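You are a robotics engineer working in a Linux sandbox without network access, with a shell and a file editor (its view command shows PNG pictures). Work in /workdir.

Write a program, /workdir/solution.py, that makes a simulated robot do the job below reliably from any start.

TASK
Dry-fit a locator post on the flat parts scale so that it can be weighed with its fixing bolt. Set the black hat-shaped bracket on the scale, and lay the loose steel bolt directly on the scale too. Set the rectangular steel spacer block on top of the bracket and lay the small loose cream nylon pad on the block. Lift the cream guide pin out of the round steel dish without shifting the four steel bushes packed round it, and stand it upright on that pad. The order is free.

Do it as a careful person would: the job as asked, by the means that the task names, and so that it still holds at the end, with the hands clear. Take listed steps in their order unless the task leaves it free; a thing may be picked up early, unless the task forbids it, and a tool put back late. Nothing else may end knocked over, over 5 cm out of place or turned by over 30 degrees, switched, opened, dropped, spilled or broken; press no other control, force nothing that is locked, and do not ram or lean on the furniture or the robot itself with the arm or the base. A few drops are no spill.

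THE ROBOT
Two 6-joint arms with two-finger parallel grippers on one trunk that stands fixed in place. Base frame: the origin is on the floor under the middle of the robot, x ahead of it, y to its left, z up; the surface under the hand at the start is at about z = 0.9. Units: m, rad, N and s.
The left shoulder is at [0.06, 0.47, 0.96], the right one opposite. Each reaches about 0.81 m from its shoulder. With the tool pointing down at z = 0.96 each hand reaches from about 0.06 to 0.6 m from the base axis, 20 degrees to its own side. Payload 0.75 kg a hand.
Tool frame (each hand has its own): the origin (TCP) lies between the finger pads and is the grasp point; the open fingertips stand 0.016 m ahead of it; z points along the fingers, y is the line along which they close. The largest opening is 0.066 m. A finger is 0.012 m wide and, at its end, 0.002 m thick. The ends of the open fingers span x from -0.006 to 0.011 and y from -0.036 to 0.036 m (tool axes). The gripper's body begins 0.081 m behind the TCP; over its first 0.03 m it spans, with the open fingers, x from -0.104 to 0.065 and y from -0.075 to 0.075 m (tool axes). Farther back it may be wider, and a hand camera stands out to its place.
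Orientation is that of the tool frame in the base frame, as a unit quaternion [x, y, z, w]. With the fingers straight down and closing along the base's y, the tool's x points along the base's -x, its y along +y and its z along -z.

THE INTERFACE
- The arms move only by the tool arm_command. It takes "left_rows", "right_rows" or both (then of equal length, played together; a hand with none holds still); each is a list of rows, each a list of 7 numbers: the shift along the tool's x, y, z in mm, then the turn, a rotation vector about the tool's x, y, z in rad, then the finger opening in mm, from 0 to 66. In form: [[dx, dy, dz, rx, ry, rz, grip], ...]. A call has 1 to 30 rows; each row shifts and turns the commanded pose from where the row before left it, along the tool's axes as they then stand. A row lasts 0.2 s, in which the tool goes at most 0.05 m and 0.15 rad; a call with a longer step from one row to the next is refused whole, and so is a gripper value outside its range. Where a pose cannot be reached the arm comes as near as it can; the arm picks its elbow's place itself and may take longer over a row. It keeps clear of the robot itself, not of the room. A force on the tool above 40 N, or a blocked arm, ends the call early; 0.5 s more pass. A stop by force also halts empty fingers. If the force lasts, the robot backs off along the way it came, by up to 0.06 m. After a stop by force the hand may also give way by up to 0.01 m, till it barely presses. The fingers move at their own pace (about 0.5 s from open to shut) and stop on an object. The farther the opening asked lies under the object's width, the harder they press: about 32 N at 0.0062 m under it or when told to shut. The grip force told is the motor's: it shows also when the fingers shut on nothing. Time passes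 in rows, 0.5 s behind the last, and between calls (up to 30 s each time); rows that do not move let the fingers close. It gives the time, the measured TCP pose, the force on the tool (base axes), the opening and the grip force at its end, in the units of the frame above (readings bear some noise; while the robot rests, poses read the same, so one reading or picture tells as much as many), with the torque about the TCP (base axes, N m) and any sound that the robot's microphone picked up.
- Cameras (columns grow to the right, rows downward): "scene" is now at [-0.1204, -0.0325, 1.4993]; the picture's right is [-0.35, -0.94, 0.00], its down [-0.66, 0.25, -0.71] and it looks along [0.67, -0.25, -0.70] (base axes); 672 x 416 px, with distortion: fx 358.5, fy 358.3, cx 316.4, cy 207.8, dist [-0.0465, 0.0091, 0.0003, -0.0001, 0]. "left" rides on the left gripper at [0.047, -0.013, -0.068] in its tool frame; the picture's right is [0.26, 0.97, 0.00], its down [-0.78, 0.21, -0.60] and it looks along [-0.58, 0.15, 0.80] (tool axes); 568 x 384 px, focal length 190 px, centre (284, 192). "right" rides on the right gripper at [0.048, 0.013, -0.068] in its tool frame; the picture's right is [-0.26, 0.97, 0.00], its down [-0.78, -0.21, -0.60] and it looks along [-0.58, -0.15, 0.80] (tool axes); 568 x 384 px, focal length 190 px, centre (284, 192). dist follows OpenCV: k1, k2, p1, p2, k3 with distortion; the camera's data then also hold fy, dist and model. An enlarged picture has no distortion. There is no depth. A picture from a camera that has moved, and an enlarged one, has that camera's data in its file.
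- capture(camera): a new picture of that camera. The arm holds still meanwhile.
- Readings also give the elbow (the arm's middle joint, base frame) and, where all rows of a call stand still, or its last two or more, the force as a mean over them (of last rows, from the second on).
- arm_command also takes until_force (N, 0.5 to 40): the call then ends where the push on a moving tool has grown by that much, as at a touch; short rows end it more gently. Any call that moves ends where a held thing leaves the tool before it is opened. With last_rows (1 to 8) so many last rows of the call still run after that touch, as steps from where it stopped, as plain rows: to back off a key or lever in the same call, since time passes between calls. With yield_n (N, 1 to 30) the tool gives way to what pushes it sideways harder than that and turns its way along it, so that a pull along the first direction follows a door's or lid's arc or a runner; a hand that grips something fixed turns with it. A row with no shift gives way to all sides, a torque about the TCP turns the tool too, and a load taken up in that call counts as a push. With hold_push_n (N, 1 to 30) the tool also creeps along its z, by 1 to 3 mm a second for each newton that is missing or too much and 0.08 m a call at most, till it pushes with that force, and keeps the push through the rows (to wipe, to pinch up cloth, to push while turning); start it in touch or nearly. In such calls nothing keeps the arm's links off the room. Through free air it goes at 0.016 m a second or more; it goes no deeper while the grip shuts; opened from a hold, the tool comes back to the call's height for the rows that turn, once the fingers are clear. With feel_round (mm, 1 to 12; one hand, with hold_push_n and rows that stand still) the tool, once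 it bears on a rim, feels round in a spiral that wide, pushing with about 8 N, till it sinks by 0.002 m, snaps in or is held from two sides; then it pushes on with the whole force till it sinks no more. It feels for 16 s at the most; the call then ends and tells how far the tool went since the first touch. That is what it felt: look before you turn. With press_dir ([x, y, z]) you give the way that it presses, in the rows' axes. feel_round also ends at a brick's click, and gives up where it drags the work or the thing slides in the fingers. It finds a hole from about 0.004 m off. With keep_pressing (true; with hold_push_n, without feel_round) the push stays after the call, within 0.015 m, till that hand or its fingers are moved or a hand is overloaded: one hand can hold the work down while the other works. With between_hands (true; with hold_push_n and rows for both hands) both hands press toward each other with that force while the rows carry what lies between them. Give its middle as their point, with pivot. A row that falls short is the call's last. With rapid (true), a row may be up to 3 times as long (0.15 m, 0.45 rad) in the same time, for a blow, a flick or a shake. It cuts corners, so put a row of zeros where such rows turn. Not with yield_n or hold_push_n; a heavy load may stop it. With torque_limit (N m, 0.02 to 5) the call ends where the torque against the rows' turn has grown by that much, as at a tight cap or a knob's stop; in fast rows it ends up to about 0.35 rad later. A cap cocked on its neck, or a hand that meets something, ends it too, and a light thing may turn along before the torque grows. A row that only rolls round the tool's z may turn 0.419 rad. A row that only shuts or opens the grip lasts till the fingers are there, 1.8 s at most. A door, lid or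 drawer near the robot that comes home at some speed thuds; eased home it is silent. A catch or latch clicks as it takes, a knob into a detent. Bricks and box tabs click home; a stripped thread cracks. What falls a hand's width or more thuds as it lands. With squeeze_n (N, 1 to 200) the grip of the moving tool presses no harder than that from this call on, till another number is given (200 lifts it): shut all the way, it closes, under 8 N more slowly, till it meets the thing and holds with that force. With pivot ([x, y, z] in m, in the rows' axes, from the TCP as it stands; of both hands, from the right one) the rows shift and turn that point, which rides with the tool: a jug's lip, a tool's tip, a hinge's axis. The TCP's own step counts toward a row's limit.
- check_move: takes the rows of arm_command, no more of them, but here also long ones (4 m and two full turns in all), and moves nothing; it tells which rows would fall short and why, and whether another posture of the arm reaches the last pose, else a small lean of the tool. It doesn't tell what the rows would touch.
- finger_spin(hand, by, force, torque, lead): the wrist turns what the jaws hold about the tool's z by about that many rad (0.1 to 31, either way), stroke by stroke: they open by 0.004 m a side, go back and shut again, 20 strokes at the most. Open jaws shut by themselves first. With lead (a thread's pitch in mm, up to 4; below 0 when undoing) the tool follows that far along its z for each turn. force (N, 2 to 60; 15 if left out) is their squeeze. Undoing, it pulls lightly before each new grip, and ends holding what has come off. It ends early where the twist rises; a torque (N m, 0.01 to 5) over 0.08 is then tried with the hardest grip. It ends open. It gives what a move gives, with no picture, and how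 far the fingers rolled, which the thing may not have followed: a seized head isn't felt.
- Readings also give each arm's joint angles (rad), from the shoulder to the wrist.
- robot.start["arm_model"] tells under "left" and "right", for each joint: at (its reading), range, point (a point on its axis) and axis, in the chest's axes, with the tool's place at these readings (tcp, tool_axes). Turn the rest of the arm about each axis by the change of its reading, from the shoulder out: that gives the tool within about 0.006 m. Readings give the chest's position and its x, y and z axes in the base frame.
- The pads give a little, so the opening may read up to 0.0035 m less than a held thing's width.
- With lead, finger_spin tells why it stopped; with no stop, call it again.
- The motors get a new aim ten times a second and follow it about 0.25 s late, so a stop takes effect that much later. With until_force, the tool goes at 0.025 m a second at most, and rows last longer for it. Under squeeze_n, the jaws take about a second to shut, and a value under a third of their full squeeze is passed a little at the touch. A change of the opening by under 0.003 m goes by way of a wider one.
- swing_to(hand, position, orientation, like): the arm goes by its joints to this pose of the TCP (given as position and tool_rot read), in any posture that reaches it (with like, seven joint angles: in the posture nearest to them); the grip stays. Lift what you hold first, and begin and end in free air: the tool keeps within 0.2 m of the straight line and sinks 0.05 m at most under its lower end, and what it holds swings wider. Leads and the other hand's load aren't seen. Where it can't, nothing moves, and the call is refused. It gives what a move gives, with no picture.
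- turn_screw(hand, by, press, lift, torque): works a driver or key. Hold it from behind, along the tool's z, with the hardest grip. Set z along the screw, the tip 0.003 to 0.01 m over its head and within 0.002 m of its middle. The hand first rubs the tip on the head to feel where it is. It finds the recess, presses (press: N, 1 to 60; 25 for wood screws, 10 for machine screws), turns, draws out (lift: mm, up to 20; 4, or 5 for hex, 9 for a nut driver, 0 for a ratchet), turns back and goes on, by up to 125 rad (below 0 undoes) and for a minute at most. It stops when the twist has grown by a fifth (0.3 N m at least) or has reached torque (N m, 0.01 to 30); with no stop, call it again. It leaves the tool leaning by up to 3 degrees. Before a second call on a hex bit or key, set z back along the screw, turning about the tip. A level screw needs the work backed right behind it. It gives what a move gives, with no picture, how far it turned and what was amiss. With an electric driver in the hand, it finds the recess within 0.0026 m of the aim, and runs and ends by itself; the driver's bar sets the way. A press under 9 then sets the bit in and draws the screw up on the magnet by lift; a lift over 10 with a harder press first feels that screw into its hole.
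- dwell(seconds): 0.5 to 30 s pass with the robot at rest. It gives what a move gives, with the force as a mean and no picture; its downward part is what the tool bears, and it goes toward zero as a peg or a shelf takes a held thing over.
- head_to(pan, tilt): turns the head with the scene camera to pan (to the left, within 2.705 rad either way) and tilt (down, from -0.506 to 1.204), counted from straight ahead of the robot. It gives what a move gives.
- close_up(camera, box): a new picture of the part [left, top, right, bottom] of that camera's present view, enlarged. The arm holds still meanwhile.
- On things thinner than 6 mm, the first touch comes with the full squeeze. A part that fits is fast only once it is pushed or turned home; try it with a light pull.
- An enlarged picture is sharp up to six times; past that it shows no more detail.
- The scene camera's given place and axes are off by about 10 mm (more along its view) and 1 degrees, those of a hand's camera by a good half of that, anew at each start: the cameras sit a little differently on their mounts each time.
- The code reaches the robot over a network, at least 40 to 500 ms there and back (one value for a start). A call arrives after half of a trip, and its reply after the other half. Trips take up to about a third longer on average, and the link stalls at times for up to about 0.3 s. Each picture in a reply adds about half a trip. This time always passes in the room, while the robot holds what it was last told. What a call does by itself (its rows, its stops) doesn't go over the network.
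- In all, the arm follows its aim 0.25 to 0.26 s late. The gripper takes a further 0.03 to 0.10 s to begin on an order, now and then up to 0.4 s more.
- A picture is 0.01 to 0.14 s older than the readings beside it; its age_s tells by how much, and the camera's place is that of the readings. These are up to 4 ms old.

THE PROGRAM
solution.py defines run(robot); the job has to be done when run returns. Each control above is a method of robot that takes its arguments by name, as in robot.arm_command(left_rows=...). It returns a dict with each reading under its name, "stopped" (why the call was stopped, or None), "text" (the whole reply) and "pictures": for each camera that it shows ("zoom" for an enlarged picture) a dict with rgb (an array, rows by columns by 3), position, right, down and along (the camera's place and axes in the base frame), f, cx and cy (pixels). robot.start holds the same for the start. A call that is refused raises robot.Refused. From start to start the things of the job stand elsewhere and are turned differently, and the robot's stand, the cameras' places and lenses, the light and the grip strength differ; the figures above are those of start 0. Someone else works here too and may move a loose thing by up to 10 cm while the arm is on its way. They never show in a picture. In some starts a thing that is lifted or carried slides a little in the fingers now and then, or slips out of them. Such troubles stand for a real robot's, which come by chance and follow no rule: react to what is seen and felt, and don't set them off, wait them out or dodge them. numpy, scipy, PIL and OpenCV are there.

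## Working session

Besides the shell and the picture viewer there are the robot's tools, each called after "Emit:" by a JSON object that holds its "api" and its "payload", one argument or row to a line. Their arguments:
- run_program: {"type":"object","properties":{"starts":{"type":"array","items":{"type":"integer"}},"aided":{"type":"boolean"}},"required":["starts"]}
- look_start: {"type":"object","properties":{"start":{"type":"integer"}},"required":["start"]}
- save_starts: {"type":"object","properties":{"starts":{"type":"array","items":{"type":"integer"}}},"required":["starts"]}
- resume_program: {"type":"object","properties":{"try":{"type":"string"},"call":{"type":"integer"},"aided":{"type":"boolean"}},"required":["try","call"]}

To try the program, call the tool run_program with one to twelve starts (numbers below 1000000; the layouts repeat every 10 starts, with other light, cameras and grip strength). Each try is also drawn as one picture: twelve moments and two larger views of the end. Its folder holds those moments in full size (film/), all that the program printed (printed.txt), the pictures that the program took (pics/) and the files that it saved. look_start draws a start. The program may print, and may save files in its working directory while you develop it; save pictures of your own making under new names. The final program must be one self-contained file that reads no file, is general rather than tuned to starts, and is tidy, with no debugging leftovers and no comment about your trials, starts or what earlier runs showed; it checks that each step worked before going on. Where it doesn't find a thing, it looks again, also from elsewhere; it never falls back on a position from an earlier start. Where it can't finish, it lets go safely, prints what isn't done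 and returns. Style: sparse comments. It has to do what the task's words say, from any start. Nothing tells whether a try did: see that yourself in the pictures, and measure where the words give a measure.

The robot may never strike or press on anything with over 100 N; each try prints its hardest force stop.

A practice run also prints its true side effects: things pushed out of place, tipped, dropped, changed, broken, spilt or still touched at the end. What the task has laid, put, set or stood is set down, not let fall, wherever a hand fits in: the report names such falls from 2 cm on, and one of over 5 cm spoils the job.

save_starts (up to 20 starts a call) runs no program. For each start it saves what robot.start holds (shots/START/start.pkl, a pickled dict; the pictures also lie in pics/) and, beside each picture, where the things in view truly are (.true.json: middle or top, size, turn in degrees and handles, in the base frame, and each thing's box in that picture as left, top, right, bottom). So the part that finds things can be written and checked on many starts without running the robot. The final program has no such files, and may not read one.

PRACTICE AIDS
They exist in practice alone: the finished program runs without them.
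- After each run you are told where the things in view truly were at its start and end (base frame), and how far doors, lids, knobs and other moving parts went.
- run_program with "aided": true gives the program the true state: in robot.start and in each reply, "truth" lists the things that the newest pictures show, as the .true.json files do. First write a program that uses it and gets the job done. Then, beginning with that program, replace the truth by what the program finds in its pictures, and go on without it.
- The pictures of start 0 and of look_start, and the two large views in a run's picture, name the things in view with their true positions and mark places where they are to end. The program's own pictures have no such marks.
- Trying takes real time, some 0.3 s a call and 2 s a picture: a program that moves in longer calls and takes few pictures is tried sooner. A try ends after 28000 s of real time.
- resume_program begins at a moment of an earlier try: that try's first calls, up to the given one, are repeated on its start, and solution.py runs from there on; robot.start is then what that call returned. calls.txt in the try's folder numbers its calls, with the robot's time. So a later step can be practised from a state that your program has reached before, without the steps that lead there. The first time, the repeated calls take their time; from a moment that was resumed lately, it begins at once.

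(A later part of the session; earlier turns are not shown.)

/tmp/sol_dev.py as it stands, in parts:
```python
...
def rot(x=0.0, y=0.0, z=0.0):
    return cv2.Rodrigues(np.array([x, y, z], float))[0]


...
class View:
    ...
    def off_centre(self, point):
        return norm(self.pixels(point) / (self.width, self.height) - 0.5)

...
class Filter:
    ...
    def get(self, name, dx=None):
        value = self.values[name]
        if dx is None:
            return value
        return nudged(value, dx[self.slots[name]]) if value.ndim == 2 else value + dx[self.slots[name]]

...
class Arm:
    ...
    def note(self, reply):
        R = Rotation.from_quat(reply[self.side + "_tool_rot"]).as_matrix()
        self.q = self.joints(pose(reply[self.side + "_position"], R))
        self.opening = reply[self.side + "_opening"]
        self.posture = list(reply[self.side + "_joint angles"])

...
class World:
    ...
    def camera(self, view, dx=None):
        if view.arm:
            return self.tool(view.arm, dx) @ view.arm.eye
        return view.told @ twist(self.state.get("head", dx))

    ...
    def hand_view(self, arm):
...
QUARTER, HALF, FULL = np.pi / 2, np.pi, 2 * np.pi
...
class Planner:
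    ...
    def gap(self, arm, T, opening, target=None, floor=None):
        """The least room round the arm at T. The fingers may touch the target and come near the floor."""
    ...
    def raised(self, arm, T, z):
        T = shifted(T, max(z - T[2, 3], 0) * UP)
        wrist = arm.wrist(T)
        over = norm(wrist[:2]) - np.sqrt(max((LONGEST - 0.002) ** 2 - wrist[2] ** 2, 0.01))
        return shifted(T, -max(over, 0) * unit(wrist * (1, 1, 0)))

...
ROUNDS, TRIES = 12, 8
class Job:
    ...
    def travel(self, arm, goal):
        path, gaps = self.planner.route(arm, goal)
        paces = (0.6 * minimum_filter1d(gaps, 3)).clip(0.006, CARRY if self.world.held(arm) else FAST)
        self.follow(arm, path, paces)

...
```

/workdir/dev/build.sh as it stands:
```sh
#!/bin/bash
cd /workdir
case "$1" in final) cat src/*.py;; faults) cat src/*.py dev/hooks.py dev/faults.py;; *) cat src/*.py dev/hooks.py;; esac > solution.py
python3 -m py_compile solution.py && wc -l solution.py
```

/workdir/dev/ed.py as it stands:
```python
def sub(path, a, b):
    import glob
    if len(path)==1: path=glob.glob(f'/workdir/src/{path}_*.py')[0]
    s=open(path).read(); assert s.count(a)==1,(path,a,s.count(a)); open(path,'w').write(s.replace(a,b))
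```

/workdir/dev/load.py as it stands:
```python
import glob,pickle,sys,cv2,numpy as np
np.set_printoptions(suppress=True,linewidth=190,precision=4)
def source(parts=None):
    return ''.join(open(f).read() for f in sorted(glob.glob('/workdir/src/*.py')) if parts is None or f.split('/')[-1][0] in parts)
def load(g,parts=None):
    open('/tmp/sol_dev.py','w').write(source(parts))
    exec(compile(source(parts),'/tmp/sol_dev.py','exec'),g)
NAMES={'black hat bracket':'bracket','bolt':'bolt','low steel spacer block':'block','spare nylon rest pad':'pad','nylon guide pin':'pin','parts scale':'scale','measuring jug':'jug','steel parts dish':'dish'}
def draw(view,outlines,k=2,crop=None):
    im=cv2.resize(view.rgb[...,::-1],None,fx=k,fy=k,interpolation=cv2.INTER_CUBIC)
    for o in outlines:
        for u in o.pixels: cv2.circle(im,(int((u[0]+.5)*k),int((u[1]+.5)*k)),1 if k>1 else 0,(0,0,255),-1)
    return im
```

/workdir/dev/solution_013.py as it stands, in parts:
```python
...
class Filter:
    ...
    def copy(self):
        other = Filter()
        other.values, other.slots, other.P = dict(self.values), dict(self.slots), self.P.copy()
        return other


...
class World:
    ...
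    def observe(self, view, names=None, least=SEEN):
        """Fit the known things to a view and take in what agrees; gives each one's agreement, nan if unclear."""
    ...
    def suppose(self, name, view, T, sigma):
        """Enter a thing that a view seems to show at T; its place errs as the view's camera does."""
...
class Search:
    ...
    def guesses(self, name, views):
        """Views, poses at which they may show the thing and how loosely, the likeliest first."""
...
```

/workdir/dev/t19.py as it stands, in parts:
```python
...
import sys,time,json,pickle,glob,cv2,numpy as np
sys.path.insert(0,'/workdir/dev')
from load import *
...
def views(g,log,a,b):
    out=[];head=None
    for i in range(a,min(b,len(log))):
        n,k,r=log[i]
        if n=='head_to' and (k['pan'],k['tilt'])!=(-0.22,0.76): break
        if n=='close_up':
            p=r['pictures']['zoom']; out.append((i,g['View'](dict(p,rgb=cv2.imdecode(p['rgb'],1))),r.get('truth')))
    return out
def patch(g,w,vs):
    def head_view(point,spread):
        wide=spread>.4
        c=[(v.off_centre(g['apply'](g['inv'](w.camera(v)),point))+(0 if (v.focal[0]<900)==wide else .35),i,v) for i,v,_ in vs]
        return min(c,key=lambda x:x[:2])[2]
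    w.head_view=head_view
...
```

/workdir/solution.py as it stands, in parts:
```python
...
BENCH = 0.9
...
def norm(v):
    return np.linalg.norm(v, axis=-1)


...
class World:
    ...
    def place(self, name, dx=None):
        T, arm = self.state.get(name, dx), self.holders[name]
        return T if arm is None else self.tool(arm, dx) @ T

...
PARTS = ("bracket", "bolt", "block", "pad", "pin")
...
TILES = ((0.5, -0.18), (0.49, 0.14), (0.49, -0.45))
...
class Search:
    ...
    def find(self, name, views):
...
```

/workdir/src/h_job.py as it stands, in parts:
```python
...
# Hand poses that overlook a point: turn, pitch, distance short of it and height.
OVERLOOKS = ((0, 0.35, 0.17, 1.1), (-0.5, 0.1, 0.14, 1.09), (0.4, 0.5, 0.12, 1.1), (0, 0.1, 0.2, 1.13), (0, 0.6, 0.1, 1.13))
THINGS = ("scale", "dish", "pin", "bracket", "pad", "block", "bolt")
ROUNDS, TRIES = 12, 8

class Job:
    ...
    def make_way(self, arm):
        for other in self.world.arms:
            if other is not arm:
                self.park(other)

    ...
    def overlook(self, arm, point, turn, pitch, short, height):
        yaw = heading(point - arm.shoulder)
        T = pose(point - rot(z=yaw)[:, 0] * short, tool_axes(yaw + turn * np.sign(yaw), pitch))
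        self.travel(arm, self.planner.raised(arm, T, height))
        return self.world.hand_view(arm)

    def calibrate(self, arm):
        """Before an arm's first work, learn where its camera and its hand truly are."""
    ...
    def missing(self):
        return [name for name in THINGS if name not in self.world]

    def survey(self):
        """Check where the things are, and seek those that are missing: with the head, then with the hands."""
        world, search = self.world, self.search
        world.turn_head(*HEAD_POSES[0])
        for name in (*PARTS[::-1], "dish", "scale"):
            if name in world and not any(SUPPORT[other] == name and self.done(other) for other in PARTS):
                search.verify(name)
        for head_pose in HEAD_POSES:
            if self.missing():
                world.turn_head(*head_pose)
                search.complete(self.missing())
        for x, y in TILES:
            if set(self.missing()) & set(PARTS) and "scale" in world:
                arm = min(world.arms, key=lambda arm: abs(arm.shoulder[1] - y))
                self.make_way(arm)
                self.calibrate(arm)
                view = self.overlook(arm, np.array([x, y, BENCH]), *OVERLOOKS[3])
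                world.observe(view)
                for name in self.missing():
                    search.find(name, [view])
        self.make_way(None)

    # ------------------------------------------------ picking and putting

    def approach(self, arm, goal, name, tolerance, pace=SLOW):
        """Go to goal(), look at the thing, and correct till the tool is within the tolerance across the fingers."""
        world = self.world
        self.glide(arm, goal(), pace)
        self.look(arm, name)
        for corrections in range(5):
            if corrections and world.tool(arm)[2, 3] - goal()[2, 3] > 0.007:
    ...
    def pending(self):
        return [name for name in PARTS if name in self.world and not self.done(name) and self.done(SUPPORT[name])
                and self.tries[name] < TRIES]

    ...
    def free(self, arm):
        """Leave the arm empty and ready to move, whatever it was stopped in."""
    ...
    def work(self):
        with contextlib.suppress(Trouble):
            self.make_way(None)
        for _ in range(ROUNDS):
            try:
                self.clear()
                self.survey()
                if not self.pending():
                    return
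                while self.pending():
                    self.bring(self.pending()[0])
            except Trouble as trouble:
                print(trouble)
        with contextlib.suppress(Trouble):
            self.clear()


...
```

```bash
cd /workdir && cat > /tmp/e1.py <<'EOF'
import sys
sys.path.insert(0,'dev')
from ed import sub
sub('f','''SLAB_RESTS = [(rot(), HALF), (rot(x=QUARTER), HALF), (rot(y=QUARTER), HALF), (rot(x=0.6), FULL), (rot(y=0.6), FULL)]
''','''SLAB_RESTS = [(rot(), HALF), (rot(x=QUARTER), HALF), (rot(y=QUARTER), HALF),
              (rot(x=0.4), FULL), (rot(y=0.4), FULL), (rot(x=0.75), FULL), (rot(y=0.75), FULL)]
''')
EOF
python3 /tmp/e1.py; export OMP_NUM_THREADS=1; time python3 dev/t19.py runs/014_start33:121:pin,pad runs/014_start34:146:pin 2>&1 | cut -c1-1200;  time python3 dev/t19.py runs/013_start2? | cut -c1-300
```

```text
runs/014_start33:121:pin,pad 78s
 pin 0.00@[525  80 969]z1.00 pin 0.96@[360   7 918]z-0.00 pad 0.55@[ 806 -395  907]z1.00 pad 0.40@[ 768 -381  907]z1.00 pad 0.16@[512 -12 907]z1.00 pad 0.36@[799 392 907]z1.00 pad 0.40@[761 279 907]z1.00 pad nan@[613 375 907]z1.00 pad 0.72@[ 479 -151  926]z0.73
 pin: err [-1.  1.  1.] true [0.356, 0.011, 0.917] tilt 91 pad: err [ 18.  -6. -18.] true [0.456, -0.14, 0.944] tilt 43
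runs/014_start34:146:pin 36s
 pin 0.00@[453 139 969]z1.00 pin 0.90@[497  24 937]z0.36
 pin: err [ 15.   4. -10.] true [0.482, 0.032, 0.947] tilt 78
013_start20 18s pos 0.81 sca 0.93 sca 0.71 dis 0.76 pin 0.90 bra 0.89 pad 0.95 blo 0.80 bol 0.84 bol 0.51 
013_start21 49s pos 0.86 sca 0.98 sca 0.64 dis 0.00 dis 0.00 dis 0.00 dis 0.77 pin 0.00 pin 0.00 pin 0.00 pin 0.00 pin 0.00 pin 0.00 pin 0.00 pin 0.00 pin 0.35 pin 0.00 pin 0.00 pin 0.00 pin 0.00 bra 0.90 pad 0.94 blo 0.80 bol 0.86 bol 0.38 
013_start22 21s pos 0.78 sca 0.94 sca 0.73 dis 0.00 dis 0.00 dis 0.00 dis 0.79 pin 0.92 bra 0.85 pad 0.95 blo 0.83 bol 0.88 bol 0.48 
013_start23 16s pos 0.73 sca 0.99 sca 0.74 dis 0.75 pin 0.91 bra 0.91 pad 0.94 blo 0.79 bol 0.85 bol 0.53 
013_start24 49s pos 0.77 sca 0.96 sca 0.64 dis 1.00 pin 0.00 pin 0.82 bra 0.90 pad 0.91 blo 0.74 bol 0.83 bol 0.51 
013_start25 16s pos 0.83 sca 0.94 sca 0.73 dis 0.72 dis 0.00 pin 0.88 bra 0.90 pad 0.89 blo 0.84 bol 0.71 bol 0.61 bol 0.41 bol 0.00 
013_start26 24s pos 0.00 pos 0.00 pos 0.00 pos 0.00 pos 0.00 pos 0.00 sca 1.00 sca 0.66 dis 0.00 dis 0.00 dis 0.00 dis 0.00 dis 0.00 dis 0.00 bra 0.87 pad 0.92 blo 0.82 bol 0.54 bol 0.54 bol 0.00 bol 0.00 bol 0.00 bol 0.00 bol 0.53 bol 0.55 bol 0.00 bol 0.00 bol 0.00 bol 0.00 BAD ['bolt missing']
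013_start27 20s pos 0.00 pos 0.00 pos 0.00 pos 0.00 pos 0.82 sca 0.92 sca 0.73 dis 0.73 pin 0.92 bra 0.80 pad 0.91 blo 0.74 bol 0.61 bol 0.51 bol 0.00 bol 0.00 bol 0.00 bol 0.00 bol 0.57 bol 0.45 bol 0.00 bol 0.00 bol 0.41 bol 0.42 
013_start28 12s pos 0.85 sca 0.84 sca 0.70 dis 0.77 pin 0.92 bra 0.88 pad 0.94 blo 0.81 bol 0.93 bol 0.40 
013_start29 11s pos 0.79 sca 0.90 sca 0.70 dis 0.83 pin 0.89 bra 0.91 pad 0.94 blo 0.84 bol 0.92 bol 0.65 
real	1m24.656s
user	1m52.093s
sys	0m12.034s

real	1m25.069s
user	2m26.657s
sys	0m15.488s
```

```bash
cd /workdir && for s in 21 26; do head -32 runs/013_start$s/trace.txt | cut -c1-150; echo; done; python3 - <<'EOF'
import pickle
for s in (21,26):
    log=pickle.load(open(f'/workdir/runs/013_start{s}/log.pkl','rb'))
    print([(i,n,k.get('box') or k.get('pan')) for i,(n,k,r) in enumerate(log[:24])])
EOF
```

```text
[7] see head 
[7] see head 
[7] see head 
[7] see head  post 0.86
[8] see head  post 0.81
[8] see head  scale 0.89
[8] see head  scale 0.88
[8] see head  dish 0.24
[8] see head  dish 0.27
[8] see head  dish 0.21
[8] see head  dish 0.79
[8] see head  dish 0.79
[8] see head  pin 0.89
[9] see head  pin 0.92
[9] see head  bracket 0.88
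[10] see head  bracket 0.90
[10] see head  pad 0.80
[11] see head  pad 0.97
[11] see head  block 0.67
[12] see head  block 0.85
[12] see head  bolt 0.68
[13] see head  bolt 0.84
[13] see head  post 0.86 scale 0.89 dish 0.82 bracket 0.88 pad 0.79 block 0.66 bolt 0.71
[13] see head  post 0.76 scale 0.90 dish 0.91 pin 0.89 pad 0.83 block 0.68 bolt 0.72
[13] see head  post 0.89 scale 1.00 bracket 0.87 pad 0.80 block 0.71 bolt 0.66
[13] plan bracket right cost 0.2 (0.1) w 0.044 [ 464.4 -284.3  925.3] pitch 32 yaw -33 -> [464.4 -18.4 943.4] pitch 32 yaw -270
[14] drive right 422mm miss [-0.3 -0.8 -1.6] q [ 2.1 -2.1  7.7 -6.4 -3.4  6.1] F [-0.4 -1.3 -2.7]
[15] eye True [96.1 92.7] [-3.9  6.6  7.2  0.8 -4.9  5.5]
[15] see right  post 0.83 scale 0.84 dish 0.71 pin 0.62 bracket 0.92 pad 0.94 bolt 0.85 | tool moved [-2.7 -7.4 -3.7][-2.8  0.5  2.8]
[16] drive right 41mm miss [ 0.5 -1.2  1.7] q [-3.5 -6.3  5.1  3.  -4.3 -2.3] F [ 2.9  1.6 -0.1]
[17] see right  scale 0.87 bracket 0.84 pad 1.00 block 0.77 bolt 0.89 | tool moved [-1.8 -0.4  0.3][ 0.1  0.1 -0. ]
[18] drive right 197mm miss [ 1.1  1.  -0.1] q [-0.7  5.  -7.3  3.1  2.  -2.5] F [8.6 5.  2.5]

[7] see head 
[7] see head 
[7] see head 
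[7] see head  post 0.87
[8] see head  post 0.79
[8] see head  scale 0.93
[8] see head  scale 0.93
[8] see head  dish 0.71
[8] see head  dish 0.70
[8] see head  dish 0.27
[8] see head  dish 0.17
[8] see head  dish 0.71
[8] see head  dish 0.71
[8] see head  dish 0.26
[8] see head  dish 0.23
[8] see head  pin 0.86
[9] see head  pin 0.88
[9] see head  bracket 0.83
[10] see head  bracket 0.85
[10] see head  pad 0.68
[11] see head  pad 0.93
[11] see head  block 0.74
[12] see head  block 0.75
[12] see head  bolt 0.78
[13] see head  bolt 0.87
[13] see head  post 0.87 scale 0.93 dish 0.85 pin 0.88 bracket 0.83 pad 0.68 block 0.75 bolt 0.77
[13] see head  scale 0.94 dish 0.83 pin 0.85 pad 0.75 block 0.66
[13] see head  post 0.86 scale 1.00 bracket 0.83 pad 0.73 block 0.77 bolt 0.66
[13] plan bracket right cost 0.6 (0.0) w 0.044 [ 478.7 -340.3  925.9] pitch 22 yaw 31 -> [458.2 -76.2 943.9] pitch 22 yaw -270
[14] drive right 361mm miss [-1.5  0.3  0.1] q [ 4.5 -5.5  7.  -3.6 -5.2  9.6] F [-0.1  1.9  0.5]
[15] eye True [90.6 90.4] [-0.1  1.7  1.1 -4.7  3.  -2.2]
[15] see right  post 0.83 scale 0.85 dish 0.58 pin 0.66 bracket 0.84 pad 0.97 block 0.86 | tool moved [2.  5.6 2.3][ 0.4 -2.6  2.8]

[(0, 'start', None), (1, 'swing_to', None), (2, 'swing_to', None), (3, 'head_to', -0.22), (4, 'capture', None), (5, 'close_up', [163, 106, 487, 306]), (6, 'close_up', [18, 131, 342, 332]), (7, 'close_up', [275, 91, 599, 292]), (8, 'close_up', [288, 88, 403, 160]), (9, 'close_up', [82, 169, 198, 240]), (10, 'close_up', [314, 170, 429, 242]), (11, 'close_up', [243, 118, 359, 189]), (12, 'close_up', [287, 212, 403, 284]), (13, 'close_up', [255, 211, 370, 283]), (14, 'arm_command', None), (15, 'capture', None), (16, 'arm_command', None), (17, 'capture', None), (18, 'arm_command', None), (19, 'arm_command',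 None), (20, 'capture', None), (21, 'arm_command', None), (22, 'capture', None), (23, 'arm_command', None)]
[(0, 'start', None), (1, 'swing_to', None), (2, 'swing_to', None), (3, 'head_to', -0.22), (4, 'capture', None), (5, 'close_up', [179, 116, 469, 296]), (6, 'close_up', [50, 139, 340, 319]), (7, 'close_up', [279, 104, 569, 283]), (8, 'close_up', [311, 106, 414, 170]), (9, 'close_up', [143, 164, 246, 229]), (10, 'close_up', [334, 165, 437, 229]), (11, 'close_up', [270, 122, 373, 186]), (12, 'close_up', [289, 218, 393, 282]), (13, 'close_up', [358, 189, 462, 253]), (14, 'arm_command', None), (15, 'capture', None), (16, 'arm_command', None), (17, 'capture', None), (18, 'arm_command', None), (19, 'arm_command', None), (20, 'capture', None), (21, 'arm_command', None), (22, 'capture', None), (23, 'arm_command', None)]
```

```bash
cd /workdir && sed -n '/^class Search/,/def jug/p' dev/solution_013.py; diff <(sed -n '/^def sweep/,/^def tinted/p' dev/solution_013.py) <(sed -n '/^def sweep/,/^def tinted/p' src/b_vision.py)
```

```text
class Search:
    """Finds things in the pictures and enters them into the world."""

    def __init__(self, world):
        self.world = world
        self.doubted = collections.defaultdict(list)

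    def complete(self, names):
        """Seek the things, and the obstacles that are not yet known, from where the head stands."""
        world = self.world
        tiles = [world.head_view((x, y, BENCH), WIDE) for x, y in TILES]
        for view in tiles:
            world.observe(view)
        for name in ["post"] * ("post" not in world) + names:
            self.find(name, tiles)
        if "jug" not in world and "scale" in world:
            for view in tiles:
                world.observe(view)
            self.jug(tiles[2])

    def vacant(self, floor, support=None):
        """Tells for points whether a thing could lie there on that level."""
        world = self.world

        def aside(name, points):
            return SHAPES[name].distance(apply(inv(world.place(name)), points) * (1, 1, 0))

        def test(points):
            free = ((points[:, :2] > WORKSPACE[0]) & (points[:, :2] < WORKSPACE[1])).all(1)
            for name in world.loose():
                if name != "jug" and world.top(name) > floor + 0.005 > world.bottom(name):
                    free &= aside(name, points) > 0.003
            return free & (aside(support, points) < 0.02) if support else free

        return test

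    def hits(self, name, views, rests, supports):
        world, shape, found = self.world, SHAPES[name], []
        step = min(0.17, 0.009 / norm(shape.half))
        for view, support, (R, period) in itertools.product(views, supports, rests):
            floor = world.top(support) if support else BENCH
            turns = [rot(z=a) @ R for a in np.arange(0, period + 1e-6, step)]
            wanted = self.vacant(floor, support)
            found += [(*hit, view) for hit in sweep(view, world.camera(view), shape, turns, floor, wanted)]
        return [(view, T) for _, T, view in sorted(found, key=lambda hit: -hit[0])]

    def guesses(self, name, views):
        """Views, poses at which they may show the thing and how loosely, the likeliest first."""
        world, flat = self.world, lying_flat(0.005, 0.1)
        if name == "pin" and "dish" in world:
            T = shifted(world.place("dish"), (PIN_SEAT + SHAPES["pin"].half[2] - SHAPES["dish"].half[2]) * UP)
            view = min(views, key=lambda view: view.off_centre(apply(inv(world.camera(view)), T[:3, 3])))
            yield view, T, (0.002, 0.002, 0.0005, 0.003, 0.003, 0)
        for some in (views[:1], views[1:]):
            for view, T in self.hits(name, some, RESTS[name][:1], [None])[:3]:
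                yield view, T, flat
        if name in PARTS:
            supports = [None] + [other for other in world.loose() if other not in ("post", "jug", "bolt", "pin")]
            hits = self.hits(name, views, RESTS[name], supports)[:6]
            for sigma, (view, T) in itertools.product((flat, anyhow(0.008, 0.25)), hits):
                yield view, T, sigma

    def find(self, name, views):
        world = self.world
        before, best = world.state, (SURE, None)
        for view, T, sigma in self.guesses(name, views):
            world.state = before.copy()
            world.suppose(name, view, T, sigma)
            # A thing that is free to tilt fits stray edges more easily.
            agreement = self.confirm(name, view) - 0.3 * sigma[3]
            agreement -= 0.1 * sum(norm(place - world.place(name)[:3, 3]) < 0.02 for place in self.doubted[name])
            if agreement > best[0]:
                best = (agreement, world.state)
            world.state = before
            world.forget(name)
            if agreement > CLEAR:
                break
        if best[1]:
            world.state, world.holders[name] = best[1], None

    def confirm(self, name, view):
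        world = self.world
        if not world.observe(view, [name], 0.35)[name] >= 0.35:
            return 0.0
        if view.arm is None and norm(SHAPES[name].half) < 0.1:
            view = world.head_view(world.place(name)[:3, 3], CLOSE)
        world.loosen(name, lying_flat(0.001, 0.02))
        return world.observe(view, [name])[name]

    def doubt(self, name):
        """Forget the thing, and ask for better evidence before finding it at the same place again."""
        self.doubted[name].append(self.world.place(name)[:3, 3])
        self.world.forget(name)

    def verify(self, name):
        """Forget the thing unless the head sees it at or near its place."""
        world = self.world
        view = world.head_view(world.place(name)[:3, 3], max(CLOSE, 2 * norm(SHAPES[name].half)))
        if world.track(view, [name])[name] < SEEN:
            world.forget(name)

    def jug(self, view):
```

```bash
cd /workdir && cat > /tmp/d1.py <<'EOF'
import sys; sys.argv=['x','a']
sys.path.insert(0,'/workdir/dev')
from t19 import *
run='runs/013_start26'
g={}; load(g); log=pickle.load(open(run+'/log.pkl','rb'))
class R: start=log[0][2]
w=g['World'](R); s=g['Search'](w); end=next(i for i,l in enumerate(log) if l[0]=='arm_command')
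vs=views(g,log,0,end); print([(i,v.focal[0].round()) for i,v,_ in vs])
patch(g,w,vs)
for x,y in g['TILES']:
    v=w.head_view((x,y,.9),.42); print([i for i,u,_ in vs if u is v], [round(u.off_centre(g['apply'](g['inv'](w.camera(u)),(x,y,.9))),2) for i,u,_ in vs])
EOF
python3 /tmp/d1.py
```

```text
[(5, np.float64(787.0)), (6, np.float64(774.0)), (7, np.float64(780.0)), (8, np.float64(2211.0)), (9, np.float64(2181.0)), (10, np.float64(2226.0)), (11, np.float64(2230.0)), (12, np.float64(2221.0)), (13, np.float64(2202.0))]
[5] [np.float64(0.0), np.float64(0.46), np.float64(0.35), np.float64(1.12), np.float64(1.25), np.float64(0.61), np.float64(0.82), np.float64(0.69), np.float64(0.85)]
[6] [np.float64(0.46), np.float64(0.01), np.float64(0.81), np.float64(2.14), np.float64(0.51), np.float64(1.91), np.float64(1.7), np.float64(1.44), np.float64(2.06)]
[7] [np.float64(0.35), np.float64(0.8), np.float64(0.01), np.float64(1.05), np.float64(2.18), np.float64(0.38), np.float64(1.17), np.float64(1.19), np.float64(0.44)]
```

```bash
cd /workdir && cat >> /tmp/d1.py <<'EOF'
tiles=[w.head_view((x,y,.9),.42) for x,y in g['TILES']]
for name in ('post','dish'):
    for v,T,sg in s.guesses(name,tiles):
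        b=w.state; w.state=b.copy(); w.suppose(name,v,T,sg)
        a=w.observe(v,[name],.35)[name]
        print(name,tiles.index(v),T[:3,3].round(3),round(a,2)); w.state=b; del w.holders[name]
print(g['RESTS']['post'])
EOF
python3 /tmp/d1.py; grep -n "SEEN, LIKELY\|^RESTS\|^TILES\|^WORKSPACE" -A2 dev/solution_013.py | head -20
```

```text
[(5, np.float64(787.0)), (6, np.float64(774.0)), (7, np.float64(780.0)), (8, np.float64(2211.0)), (9, np.float64(2181.0)), (10, np.float64(2226.0)), (11, np.float64(2230.0)), (12, np.float64(2221.0)), (13, np.float64(2202.0))]
[5] [np.float64(0.0), np.float64(0.46), np.float64(0.35), np.float64(1.12), np.float64(1.25), np.float64(0.61), np.float64(0.82), np.float64(0.69), np.float64(0.85)]
[6] [np.float64(0.46), np.float64(0.01), np.float64(0.81), np.float64(2.14), np.float64(0.51), np.float64(1.91), np.float64(1.7), np.float64(1.44), np.float64(2.06)]
[7] [np.float64(0.35), np.float64(0.8), np.float64(0.01), np.float64(1.05), np.float64(2.18), np.float64(0.38), np.float64(1.17), np.float64(1.19), np.float64(0.44)]
post 0 [ 0.659 -0.325  0.98 ] nan
post 0 [0.479 0.115 0.98 ] nan
post 0 [ 0.774 -0.37   0.98 ] nan
post 2 [ 0.662 -0.327  0.98 ] nan
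post 1 [0.664 0.469 0.98 ] nan
post 1 [0.479 0.114 0.98 ] nan
dish 0 [0.525 0.123 0.922] nan
dish 0 [0.485 0.088 0.922] 0.46
dish 0 [ 0.66  -0.312  0.922] nan
dish 1 [0.525 0.124 0.922] nan
dish 1 [0.485 0.084 0.922] 0.46
dish 1 [0.765 0.314 0.922] nan
[(array([[1., 0., 0.],
       [0., 1., 0.],
       [0., 0., 1.]]), 0)]
17:WORKSPACE = np.array([(0.22, -0.7), (0.82, 0.5)])
18-UP = np.array([0.0, 0.0, 1.0])
19-
--
1032:RESTS = dict(scale=[(rot(), 2 * np.pi)], dish=[(rot(), QUARTER)], post=[(rot(), 0)],
1033-             bracket=[(rot(), np.pi), (rot(x=QUARTER), 2 * np.pi), (rot(x=np.pi), np.pi)],
1034-             block=[(rot(), np.pi), (rot(x=QUARTER), np.pi), (rot(y=QUARTER), np.pi)],
--
1038:TILES = ((0.5, -0.18), (0.49, 0.14), (0.49, -0.45))
1039-WIDE, CLOSE = 0.42, 0.15
1040-
```

```bash
cd /workdir && python3 - <<'EOF'
s=open('dev/t19.py').read()
s=s.replace("""    w=g['World'](R); s=g['Search'](w); end=next(i for i,l in enumerate(log) if l[0]=='arm_command')
""","""    w=g['World'](R); s=g['Search'](w); end=next(i for i,l in enumerate(log) if l[0]=='arm_command')
    for a in w.arms: a.note(log[3][2])
""")
open('dev/t19.py','w').write(s)
EOF
export OMP_NUM_THREADS=1; time python3 dev/t19.py runs/013_start2? runs/014_start3[2-9] runs/012_start* | cut -c1-260
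```

```text
013_start20 21s pos 0.81 sca 0.93 sca 0.71 dis 0.76 pin 0.90 bra 0.89 pad 0.95 blo 0.80 bol 0.84 bol 0.51 
013_start21 20s pos 0.82 sca 0.88 sca 0.68 dis 0.00 dis 0.00 dis 0.00 dis 0.79 pin 0.92 bra 0.90 pad 0.96 blo 0.85 bol 0.84 bol 0.35 
013_start22 21s pos 0.78 sca 0.94 sca 0.73 dis 0.00 dis 0.00 dis 0.00 dis 0.79 pin 0.92 bra 0.85 pad 0.95 blo 0.83 bol 0.88 bol 0.48 
013_start23 19s pos 0.73 sca 0.99 sca 0.74 dis 0.75 pin 0.91 bra 0.91 pad 0.94 blo 0.79 bol 0.85 bol 0.53 
013_start24 21s pos 0.77 sca 0.89 sca 0.68 dis 0.84 pin 0.91 bra 0.90 pad 0.91 blo 0.73 bol 0.76 bol 0.43 
013_start25 18s pos 0.83 sca 0.94 sca 0.73 dis 0.72 dis 0.00 pin 0.88 bra 0.90 pad 0.89 blo 0.84 bol 0.71 bol 0.61 bol 0.41 bol 0.00 
013_start26 22s pos 0.79 sca 0.93 sca 0.72 dis 0.70 dis 0.00 dis 0.00 dis 0.71 pin 0.88 bra 0.86 pad 0.92 blo 0.76 bol 0.89 bol 0.55 
013_start27 23s pos 0.79 sca 0.91 sca 0.72 dis 0.74 pin 0.90 bra 0.86 pad 0.89 blo 0.74 bol 0.60 bol 0.50 bol 0.37 bol 0.00 bol 0.49 bol 0.36 bol 0.86 bol 0.43 
013_start28 20s pos 0.85 sca 0.84 sca 0.70 dis 0.77 pin 0.92 bra 0.88 pad 0.94 blo 0.81 bol 0.93 bol 0.40 
013_start29 16s pos 0.79 sca 0.90 sca 0.70 dis 0.83 pin 0.89 bra 0.87 pad 0.95 blo 0.84 bol 0.92 bol 0.50 
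014_start32 17s pos 0.80 sca 0.95 sca 0.74 dis 0.86 pin 0.91 bra 0.81 pad 0.93 blo 0.77 bol 0.87 bol 0.32 
014_start33 17s pos 0.73 sca 1.00 sca 0.63 dis 0.75 pin 0.90 bra 0.89 pad 0.95 blo 0.73 bol 0.89 bol 0.45 
014_start34 17s pos 0.80 sca 0.93 sca 0.72 dis 0.73 pin 0.91 bra 0.91 pad 0.92 blo 0.76 bol 0.89 bol 0.49 
014_start35 15s pos 0.81 sca 0.96 sca 0.74 dis 0.74 pin 0.90 bra 0.88 pad 0.98 blo 0.84 bol 0.72 bol 0.67 
014_start37 21s pos 0.84 sca 0.92 sca 0.73 dis 0.77 pin 0.94 bra 0.90 pad 0.91 blo 0.73 bol 0.66 bol 0.49 bol 0.45 bol 0.44 bol 0.51 bol 0.00 bol 0.62 bol 0.57 bol 0.41 bol 0.00 bol 0.00 bol 0.00 
014_start38 17s pos 0.79 sca 0.86 sca 0.65 dis 0.73 pin 0.91 bra 0.86 pad 0.96 blo 0.76 bol 0.87 bol 0.44 
014_start39 25s pos 0.82 sca 0.88 sca 0.67 dis 0.78 pin 0.92 bra 0.86 pad 0.94 blo 0.82 bol 0.70 bol 0.63 bol 0.33 bol 0.00 bol 0.43 bol 0.32 bol 0.73 bol 0.60 
012_start11 20s pos 0.83 sca 0.90 sca 0.44 dis 0.00 dis 0.00 dis 0.76 pin 0.93 bra 0.91 pad 0.96 blo 0.78 bol 0.80 bol 0.54 
012_start12 19s pos 0.67 pos 0.37 pos 0.00 pos 0.86 sca 0.95 sca 0.74 dis 0.83 pin 0.94 bra 0.84 pad 0.93 blo 0.81 bol 0.92 bol 0.43 
012_start5 16s pos 0.79 sca 0.96 sca 0.73 dis 0.73 pin 0.91 bra 0.90 pad 0.97 blo 0.83 bol 0.76 bol 0.43 
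012_start7 19s pos 0.82 sca 0.91 sca 0.71 dis 0.75 pin 0.89 bra 0.86 pad 0.95 blo 0.79 bol 0.93 bol 0.60 
012_start8 14s pos 0.80 sca 0.85 sca 0.67 dis 0.75 pin 0.92 bra 0.88 pad 0.97 blo 0.83 bol 0.82 bol 0.44 
012_start9 12s pos 0.84 sca 0.87 sca 0.71 dis 0.74 pin 0.92 bra 0.89 pad 0.93 blo 0.90 bol 0.88 bol 0.56 
real	2m32.760s
user	4m20.282s
sys	0m28.418s
```

```bash
cd /workdir && cat > /tmp/e1.py <<'EOF'
import sys
sys.path.insert(0,'dev')
from ed import sub
s=open('src/h_job.py').read()
a=s.index('        for x, y in TILES:\n'); b=s.index('    # ------------------------------------------------ picking')
sub('h',s[a:b],'''
    def rummage(self):
        """Seek with the hands' cameras the parts that the head does not see, first where they were lost."""
        world = self.world
        places = [place[:2] for name in self.missing() for place in world.lost_at[name][-1:]]
        for (x, y), turn in itertools.product([*places, *TILES], (0.3, -0.4)):
            if "scale" not in world or not set(self.missing()) & set(PARTS):
                return
            point = np.array([x, y, BENCH])
            arm = min(world.arms, key=lambda arm: norm(arm.shoulder - point))
            try:
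                self.make_way(arm)
                self.calibrate(arm)
                view = self.overlook(arm, point, turn, 0.1, np.clip(norm(arm.shoulder - point) - 0.26, 0, 0.16), 1.1)
                world.observe(view)
                for name in self.missing():
                    self.search.find(name, [view])
            except Trouble as trouble:
                print(trouble)
                self.free(arm)

''')
sub('h','''and seek those that are missing: with the head, then with the hands."""''','''and seek those that are missing."""''')
sub('h','''                if not self.pending():
                    return
                while''','''                if not self.pending():
                    self.rummage()
                if not self.pending():
                    break
                while''')
sub('h','''OVERLOOKS = ((0, 0.35, 0.17, 1.1), (-0.5, 0.1, 0.14, 1.09), (0.4, 0.5, 0.12, 1.1), (0, 0.1, 0.2, 1.13), (0, 0.6, 0.1, 1.13))
''','''OVERLOOKS = ((0, 0.35, 0.17, 1.1), (-0.5, 0.1, 0.14, 1.09), (0.4, 0.5, 0.12, 1.1), (0, 0.1, 0.2, 1.13),
             (0, 0.6, 0.1, 1.13))
''')
EOF
python3 /tmp/e1.py; dev/build.sh final; awk 'length>120{print FILENAME": "FNR": "length}' src/*.py; python3 -m pyflakes solution.py 2>&1 | head; python3 - <<'EOF'
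import re,collections
s=open('/workdir/solution.py').read()
names=set(re.findall(r'def (\w+)',s))|set(re.findall(r'\b([A-Z][A-Z_]{2,})\b',s))|set(re.findall(r'self\.(\w+) =',s))
print([n for n in names if len(re.findall(r'\b'+n+r'\b',s))<2])
EOF
sed -n '/def survey/,/def approach/p' src/h_job.py
```

```text
1693 solution.py
python3.13: No module named pyflakes
['__contains__', 'run', 'MORPH_ELLIPSE']
    def survey(self):
        """Check where the things are, and seek those that are missing."""
        world, search = self.world, self.search
        world.turn_head(*HEAD_POSES[0])
        for name in (*PARTS[::-1], "dish", "scale"):
            if name in world and not any(SUPPORT[other] == name and self.done(other) for other in PARTS):
                search.verify(name)
        for head_pose in HEAD_POSES:
            if self.missing():
                world.turn_head(*head_pose)
                search.complete(self.missing())

    def rummage(self):
        """Seek with the hands' cameras the parts that the head does not see, first where they were lost."""
        world = self.world
        places = [place[:2] for name in self.missing() for place in world.lost_at[name][-1:]]
        for (x, y), turn in itertools.product([*places, *TILES], (0.3, -0.4)):
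            if "scale" not in world or not set(self.missing()) & set(PARTS):
                return
            point = np.array([x, y, BENCH])
            arm = min(world.arms, key=lambda arm: norm(arm.shoulder - point))
            try:
                self.make_way(arm)
                self.calibrate(arm)
                view = self.overlook(arm, point, turn, 0.1, np.clip(norm(arm.shoulder - point) - 0.26, 0, 0.16), 1.1)
                world.observe(view)
                for name in self.missing():
                    self.search.find(name, [view])
            except Trouble as trouble:
                print(trouble)
                self.free(arm)

    # ------------------------------------------------ picking and putting

    def approach(self, arm, goal, name, tolerance, pace=SLOW):
```

```bash
cd /workdir && cat > /tmp/e1.py <<'EOF'
import sys
sys.path.insert(0,'dev')
from ed import sub
sub('h','''        self.travel(arm, self.planner.raised(arm, T, height))
        return self.world.hand_view(arm)
''','''        for rise in np.arange(0, 0.12, 0.02):
            goal = self.planner.raised(arm, T, height + rise)
            if self.planner.gap(arm, goal, arm.opening) > 0.025:
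                break
        self.travel(arm, goal)
        return self.world.hand_view(arm)
''')
sub('h','ROUNDS, TRIES = 12, 8','ROUNDS, TRIES = 16, 8')
EOF
python3 /tmp/e1.py; dev/build.sh faults
```

```text
1828 solution.py
```

Emit:
{"api": "run_program", "payload": {
  "starts": [30,33,34,36],
  "aided": true
}}

```text
start 30: the program ran to its end; ended at 867 s after 374 calls; force stops 1, the hardest at 66 N; side effects: none; picture: runs/015_start30/film.png
truly, at the start (base frame, m): black hat bracket middle [0.371, -0.284, 0.911], turned 108.0 degrees; parts scale pan top [0.44, -0.05, 0.918], turned 90.0 degrees; bolt middle [0.34, -0.407, 0.909], turned 107.0 degrees; low steel spacer block middle [0.484, -0.18, 0.908], turned 117.0 degrees; spare nylon rest pad middle [0.584, -0.251, 0.907], turned -162.0 degrees; nylon guide pin middle [0.468, 0.15, 0.969], turned 90.0 degrees; steel spacer bush middle [0.468, 0.188, 0.929], turned 90.0 degrees; steel spacer bush middle [0.468, 0.112, 0.929], turned 90.0 degrees; steel spacer bush middle [0.43, 0.15, 0.929], turned 90.0 degrees; steel spacer bush middle [0.506, 0.15, 0.929], turned 90.0 degrees; measuring jug middle [0.44, -0.58, 0.972], turned 120.0 degrees; parts scale middle [0.458, -0.05, 0.909], turned 90.0 degrees; steel parts dish middle [0.468, 0.15, 0.921], turned 90.0 degrees
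truly, at the end (base frame, m): black hat bracket middle [0.421, -0.049, 0.929], turned 90.0 degrees; parts scale pan top [0.44, -0.05, 0.918], turned 90.0 degrees; bolt middle [0.34, -0.407, 0.909], turned 107.0 degrees; low steel spacer block middle [0.422, -0.047, 0.948], turned 89.0 degrees; spare nylon rest pad middle [0.424, -0.047, 0.963], turned -91.0 degrees; nylon guide pin middle [0.423, -0.048, 1.025], turned 119.0 degrees; steel spacer bush middle [0.468, 0.188, 0.929], turned 90.0 degrees; steel spacer bush middle [0.468, 0.112, 0.929], turned 90.0 degrees; steel spacer bush middle [0.43, 0.15, 0.929], turned 90.0 degrees; steel spacer bush middle [0.506, 0.15, 0.929], turned 90.0 degrees; measuring jug middle [0.44, -0.58, 0.972], turned 120.0 degrees; lid middle [0.46, -0.85, 1.16], turned 110.0 degrees
truly, parts that move: parts scale tare button slides from 0 (shut) to 2 (open) mm: -0 at the start, -0 to -0 on the way, -0 at the end
the bracket is not where it was
the bolt has shifted
the bolt is not where it was
the bolt is not where it was
no grip brings the bolt to its place
no grip brings the bolt to its place
no grip brings the bolt to its place
no grip brings the bolt to its place
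the left arm did not get where it was sent
the left arm stopped: stopped in row 5 (left hand): the force on the tool passed its limit at 66 N (the readings are from after the stop); the commanded pose is now the measured one
not done: the bolt is not on the scale
calls 375 real 1610 {'swing_to': 6, 'head_to': 79, 'capture': 120, 'close_up': 180, 'arm_command': 768} ['[29] TROUBLE the bracket is not where it was', '[129] TROUBLE the bolt has shifted', '[134] TROUBLE the bolt is not where it was', '[159] TROUBLE the bolt is not where it was', '[248] TROUBLE no grip brings the bolt to its place', '[268] TROUBLE no grip brings the bolt to its place', '[288] TROUBLE no grip brings the bolt to its place', '[313] TROUBLE no grip brings the bolt to its place', '[346] TROUBLE the left arm did not get where it was sent', '[347] TROUBLE the left arm stopped: out of reach', '[349] TROUBLE the left arm stopped: stopped in row 5 (left hand): the force on the tool passed its limit at 66 N (the readings are from after the stop); the commanded pose is now the measured one', '[350] TROUBLE the left arm stopped: out of reach']

start 33: the program ran to its end; ended at 1067 s after 334 calls; force stops 0; side effects: guide pin tipped; guide pin was dropped, not set down; picture: runs/015_start33/film.png
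truly, at the start (base frame, m): black hat bracket middle [0.551, -0.357, 0.911], turned -1.0 degrees; parts scale pan top [0.492, -0.115, 0.918], turned 90.0 degrees; bolt middle [0.346, -0.339, 0.909], turned -104.0 degrees; low steel spacer block middle [0.49, -0.253, 0.908], turned 166.0 degrees; spare nylon rest pad middle [0.611, -0.266, 0.907], turned 167.0 degrees; nylon guide pin middle [0.52, 0.085, 0.969], turned 90.0 degrees; steel spacer bush middle [0.52, 0.123, 0.929], turned 90.0 degrees; steel spacer bush middle [0.52, 0.047, 0.929], turned 90.0 degrees; steel spacer bush middle [0.482, 0.085, 0.929], turned 90.0 degrees; measuring jug middle [0.44, -0.53, 0.972], turned 120.0 degrees; parts scale middle [0.51, -0.115, 0.909], turned 90.0 degrees
truly, at the end (base frame, m): black hat bracket middle [0.452, -0.096, 0.929], turned 90.0 degrees; parts scale pan top [0.492, -0.115, 0.918], turned 90.0 degrees; bolt middle [0.521, -0.145, 0.927], turned -91.0 degrees; low steel spacer block middle [0.452, -0.097, 0.948], turned 89.0 degrees; spare nylon rest pad middle [0.449, -0.098, 0.963], turned 88.0 degrees; nylon guide pin middle [0.49, -0.044, 0.935], turned -156.0 degrees; steel spacer bush middle [0.52, 0.123, 0.929], turned 90.0 degrees; steel spacer bush middle [0.52, 0.047, 0.929], turned 90.0 degrees; steel spacer bush middle [0.482, 0.085, 0.929], turned 90.0 degrees; steel spacer bush middle [0.558, 0.085, 0.929], turned 90.0 degrees; measuring jug middle [0.44, -0.53, 0.972], turned 120.0 degrees; lid middle [0.46, -0.8, 1.16], turned 110.0 degrees; deionised water jug middle [0.46, -0.8, 1.034], turned 110.0 degrees
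truly, parts that move: parts scale tare button slides from 0 (shut) to 2 (open) mm: -0 at the start, -0 to -0 on the way, -0 at the end
injected drop
the pad has shifted
the pad has shifted
the pad has shifted
the pad has shifted
the pad is not where it was
no grip brings the pin to its place
no grip brings the pin to its place
no grip brings the pin to its place
no grip brings the pin to its place
no grip brings the pin to its place
not done: the pin is not on the pad
calls 335 real 2314 {'head_to': 10, 'capture': 87, 'close_up': 564, 'arm_command': 689} ['[120] TROUBLE injected drop', '[138] TROUBLE the pad has shifted', '[141] TROUBLE the pad has shifted', '[146] TROUBLE the pad has shifted', '[151] TROUBLE the pad has shifted', '[154] TROUBLE the pad is not where it was', '[188] TROUBLE no grip brings the pin to its place', '[199] TROUBLE no grip brings the pin to its place', '[209] TROUBLE no grip brings the pin to its place', '[226] TROUBLE no grip brings the pin to its place', '[261] TROUBLE no grip brings the pin to its place']

start 34: the program ran to its end; ended at 601 s after 226 calls; force stops 0; side effects: guide pin tipped; rest pad tipped; guide pin was dropped, not set down; picture: runs/015_start34/film.png
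truly, at the start (base frame, m): black hat bracket middle [0.545, -0.284, 0.911], turned -129.0 degrees; parts scale pan top [0.421, -0.05, 0.918], turned 90.0 degrees; bolt middle [0.315, -0.381, 0.909], turned 112.0 degrees; low steel spacer block middle [0.396, -0.254, 0.908], turned -86.0 degrees; spare nylon rest pad middle [0.546, -0.185, 0.907], turned -179.0 degrees; nylon guide pin middle [0.449, 0.15, 0.969], turned 90.0 degrees; steel spacer bush middle [0.449, 0.188, 0.929], turned 90.0 degrees; steel spacer bush middle [0.449, 0.112, 0.929], turned 90.0 degrees; steel spacer bush middle [0.411, 0.15, 0.929], turned 90.0 degrees; steel spacer bush middle [0.487, 0.15, 0.929], turned 90.0 degrees; parts scale middle [0.439, -0.05, 0.909], turned 90.0 degrees; measuring jug middle [0.44, -0.58, 0.972], turned 120.0 degrees; steel parts dish middle [0.449, 0.15, 0.921], turned 90.0 degrees; parts scale tare button middle [0.525, 0.005, 0.919], slid to -0.0 (shut 0.0, open 0.002)
truly, at the end (base frame, m): black hat bracket middle [0.423, -0.039, 0.929], turned -180.0 degrees; parts scale pan top [0.421, -0.05, 0.918], turned 90.0 degrees; bolt middle [0.4, -0.099, 0.927], turned 178.0 degrees; low steel spacer block middle [0.426, -0.034, 0.948], turned 1.0 degrees; spare nylon rest pad middle [0.425, -0.008, 0.948], turned -179.0 degrees; nylon guide pin middle [0.43, 0.063, 0.954], turned 102.0 degrees; steel spacer bush middle [0.449, 0.188, 0.929], turned 90.0 degrees; steel spacer bush middle [0.449, 0.112, 0.929], turned 90.0 degrees; steel spacer bush middle [0.411, 0.15, 0.929], turned 90.0 degrees; steel spacer bush middle [0.487, 0.15, 0.929], turned 90.0 degrees; measuring jug middle [0.44, -0.58, 0.972], turned 120.0 degrees
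truly, parts that move: parts scale tare button slides from 0 (shut) to 2 (open) mm: -0 at the start, -0 to -0 on the way, -0 at the end
the right arm stopped: stopped in row 9 (right hand): the held thing left the tool; the commanded pose is now the measured one
injected drop
the pad has shifted
the pad has shifted
the pad has shifted
the pad has shifted
the pad has shifted
the fingers missed the pad
the pad has shifted
not done: the pad is not on the block
not done: the pin is not on the pad
calls 227 real 1097 {'swing_to': 6, 'capture': 68, 'close_up': 206, 'arm_command': 508} ['[74] TROUBLE the right arm stopped: stopped in row 9 (right hand): the held thing left the tool; the commanded pose is now the measured one', '[152] TROUBLE injected drop', '[182] TROUBLE the pad has shifted', '[185] TROUBLE the pad has shifted', '[190] TROUBLE the pad has shifted', '[195] TROUBLE the pad has shifted', '[198] TROUBLE the pad has shifted', '[208] TROUBLE the fingers missed the pad', '[220] TROUBLE the pad has shifted']

start 36: the program ran to its end; ended at 383 s after 166 calls; force stops 0; side effects: none; picture: runs/015_start36/film.png
truly, at the start (base frame, m): black hat bracket middle [0.485, -0.346, 0.911], turned 31.0 degrees; parts scale pan top [0.492, -0.091, 0.918], turned 90.0 degrees; bolt middle [0.396, -0.374, 0.909], turned -103.0 degrees; low steel spacer block middle [0.346, -0.19, 0.908], turned -131.0 degrees; spare nylon rest pad middle [0.71, -0.234, 0.907], turned -178.0 degrees; nylon guide pin middle [0.52, 0.109, 0.969], turned 90.0 degrees; steel spacer bush middle [0.52, 0.147, 0.929], turned 90.0 degrees; steel spacer bush middle [0.52, 0.071, 0.929], turned 90.0 degrees; steel spacer bush middle [0.482, 0.109, 0.929], turned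 90.0 degrees; steel spacer bush middle [0.558, 0.109, 0.929], turned 90.0 degrees; steel parts dish middle [0.52, 0.109, 0.921], turned 90.0 degrees; parts scale middle [0.51, -0.091, 0.909], turned 90.0 degrees; parts scale tare button middle [0.596, -0.036, 0.919], slid to -0.0 (shut 0.0, open 0.002); measuring jug middle [0.44, -0.58, 0.972], turned 120.0 degrees
truly, at the end (base frame, m): black hat bracket middle [0.482, -0.06, 0.929], turned 0.0 degrees; parts scale pan top [0.492, -0.091, 0.918], turned 90.0 degrees; bolt middle [0.472, -0.129, 0.927], turned 179.0 degrees; low steel spacer block middle [0.484, -0.06, 0.948], turned -90.0 degrees; spare nylon rest pad middle [0.49, -0.058, 0.963], turned 180.0 degrees; nylon guide pin middle [0.486, -0.059, 1.025], turned 30.0 degrees; steel spacer bush middle [0.52, 0.147, 0.929], turned 90.0 degrees; steel spacer bush middle [0.52, 0.071, 0.929], turned 90.0 degrees; steel spacer bush middle [0.482, 0.109, 0.929], turned 90.0 degrees; steel spacer bush middle [0.558, 0.109, 0.929], turned 90.0 degrees; measuring jug middle [0.44, -0.58, 0.972], turned 120.0 degrees; lid middle [0.46, -0.85, 1.16], turned 110.0 degrees
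truly, parts that move: parts scale tare button slides from 0 (shut) to 2 (open) mm: -0 at the start, -0 to -0 on the way, -0 at the end
injected drop
calls 167 real 619 {'swing_to': 6, 'capture': 57, 'close_up': 64, 'arm_command': 374} ['[32] TROUBLE injected drop']
```

```bash
cd /workdir; awk -F'[][]' '$2>=325 && $2<=352' runs/015_start30/trace.txt | grep -v "see head" | cut -c1-190 | tail -32; grep -n "^34[3-9]\|^350" runs/015_start30/calls.txt | cut -c1-200
```

```text
[345] see left  bolt 0.48[427.4 660.9  -0.5] | tool moved [-0.  0.  0.][0. 0. 0.]
[345] see left  bolt 0.46[427.1 661.1  -0.5] | tool moved [-0.  0.  0.][0. 0. 0.]
[345] see left  bolt 0.52[415.7 622.7  -0.5] | tool moved [-0. -0.  0.][ 0. -0. -0.]
[345] see left  bolt 0.52[415.8 622.8  -0.5] | tool moved [-0. -0.  0.][ 0. -0. -0.]
[345] see left  bolt 0.39[415.6 622.1  -0.5] | tool moved [ 0.  0. -0.][-0.  0.  0.]
[345] see left  bolt 0.44[415.8 622.2  -0.5] | tool moved [ 0.  0. -0.][-0.  0.  0.]
[345] see left  bolt 0.51[387.4 641.9  -0.5] | tool moved [-0. -0.  0.][ 0. -0. -0.]
[345] see left  bolt 0.56[387.4 641.5  -0.5] | tool moved [-0. -0.  0.][ 0. -0.  0.]
[345] see left  bolt 0.51[387.4 641.9  -0.5] | tool moved [-0.  0. -0.][-0. -0.  0.]
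[345] see left  bolt 0.50[387.3 641.9  -0.5] | tool moved [-0.  0.  0.][-0. -0.  0.]
[345] see left  bolt 0.52[415.7 622.7  -0.5] | tool moved [-0. -0.  0.][ 0. -0. -0.]
[345] see left  bolt 0.52[415.8 622.8  -0.5] | tool moved [-0. -0.  0.][ 0. -0. -0.]
[345] see left  bolt 0.39[415.6 622.1  -0.5] | tool moved [ 0.  0. -0.][-0.  0.  0.]
[345] see left  bolt 0.44[415.8 622.2  -0.5] | tool moved [ 0.  0. -0.][-0.  0.  0.]
[345] see left  | tool moved [0. 0. 0.][0. 0. 0.]
[345] see left  bolt 0.48[427.4 660.9  -0.5] | tool moved [-0.  0.  0.][0. 0. 0.]
[345] see left  bolt 0.46[427.1 661.1  -0.5] | tool moved [-0.  0.  0.][0. 0. 0.]
[345] see left  bolt 0.51[387.4 641.9  -0.5] | tool moved [-0. -0.  0.][ 0. -0. -0.]
[345] see left  bolt 0.56[387.4 641.5  -0.5] | tool moved [-0. -0.  0.][ 0. -0.  0.]
[345] see left  bolt 0.51[387.4 641.9  -0.5] | tool moved [-0.  0. -0.][-0. -0.  0.]
[345] see left  bolt 0.50[387.3 641.9  -0.5] | tool moved [-0.  0.  0.][-0. -0.  0.]
[345] see left  bolt 0.90[326.1 739.6  -0.5] | tool moved [-0.  0. -0.][-0. -0.  0.]
[345] see left  bolt 0.90[326.  739.6  -0.5] | tool moved [-0.  0. -0.][-0. -0.  0.]
[345] see left  bolt 0.53[326.7 738.   -0.5] | tool moved [ 0.  0. -0.][-0.  0. -0.]
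[345] see left  bolt 0.56[326.7 737.4  -0.5] | tool moved [-0.  0. -0.][-0.  0.  0.]
[345] plan bolt left cost 14.6 (11.7) w 0.0096 [663.4 347.  916.2] pitch 46 yaw -79 -> [491.  -30.6 934.3] pitch 46 yaw -91
[346] TROUBLE the left arm did not get where it was sent
[346] drive left 339mm miss [-2.1 -6.6 32.9] q [ -8.1 -35.6 -34.4 -12.3  13.6  -4.3] F [-14.9  -2.3  11.7]
[347] TROUBLE the left arm stopped: out of reach
[349] TROUBLE the left arm stopped: stopped in row 5 (left hand): the force on the tool passed its limit at 66 N (the readings are from after the stop); the commanded pose is now the measure
[349] drive left 450mm miss [ 401.3  -70.9 -170.2] q [  260.   1454.4 -1169.7  -846.7  -256.6  1540.3] F [-21.   -2.6  -5.7]
[350] TROUBLE the left arm stopped: out of reach
343:343 788.7 s capture
344:344 805.7 s arm_command
345:345 805.8 s capture
346:346 821.8 s arm_command
347:347 823.4 s arm_command
348:348 824.2 s swing_to
349:349 825.8 s arm_command
350:350 827.0 s arm_command
```

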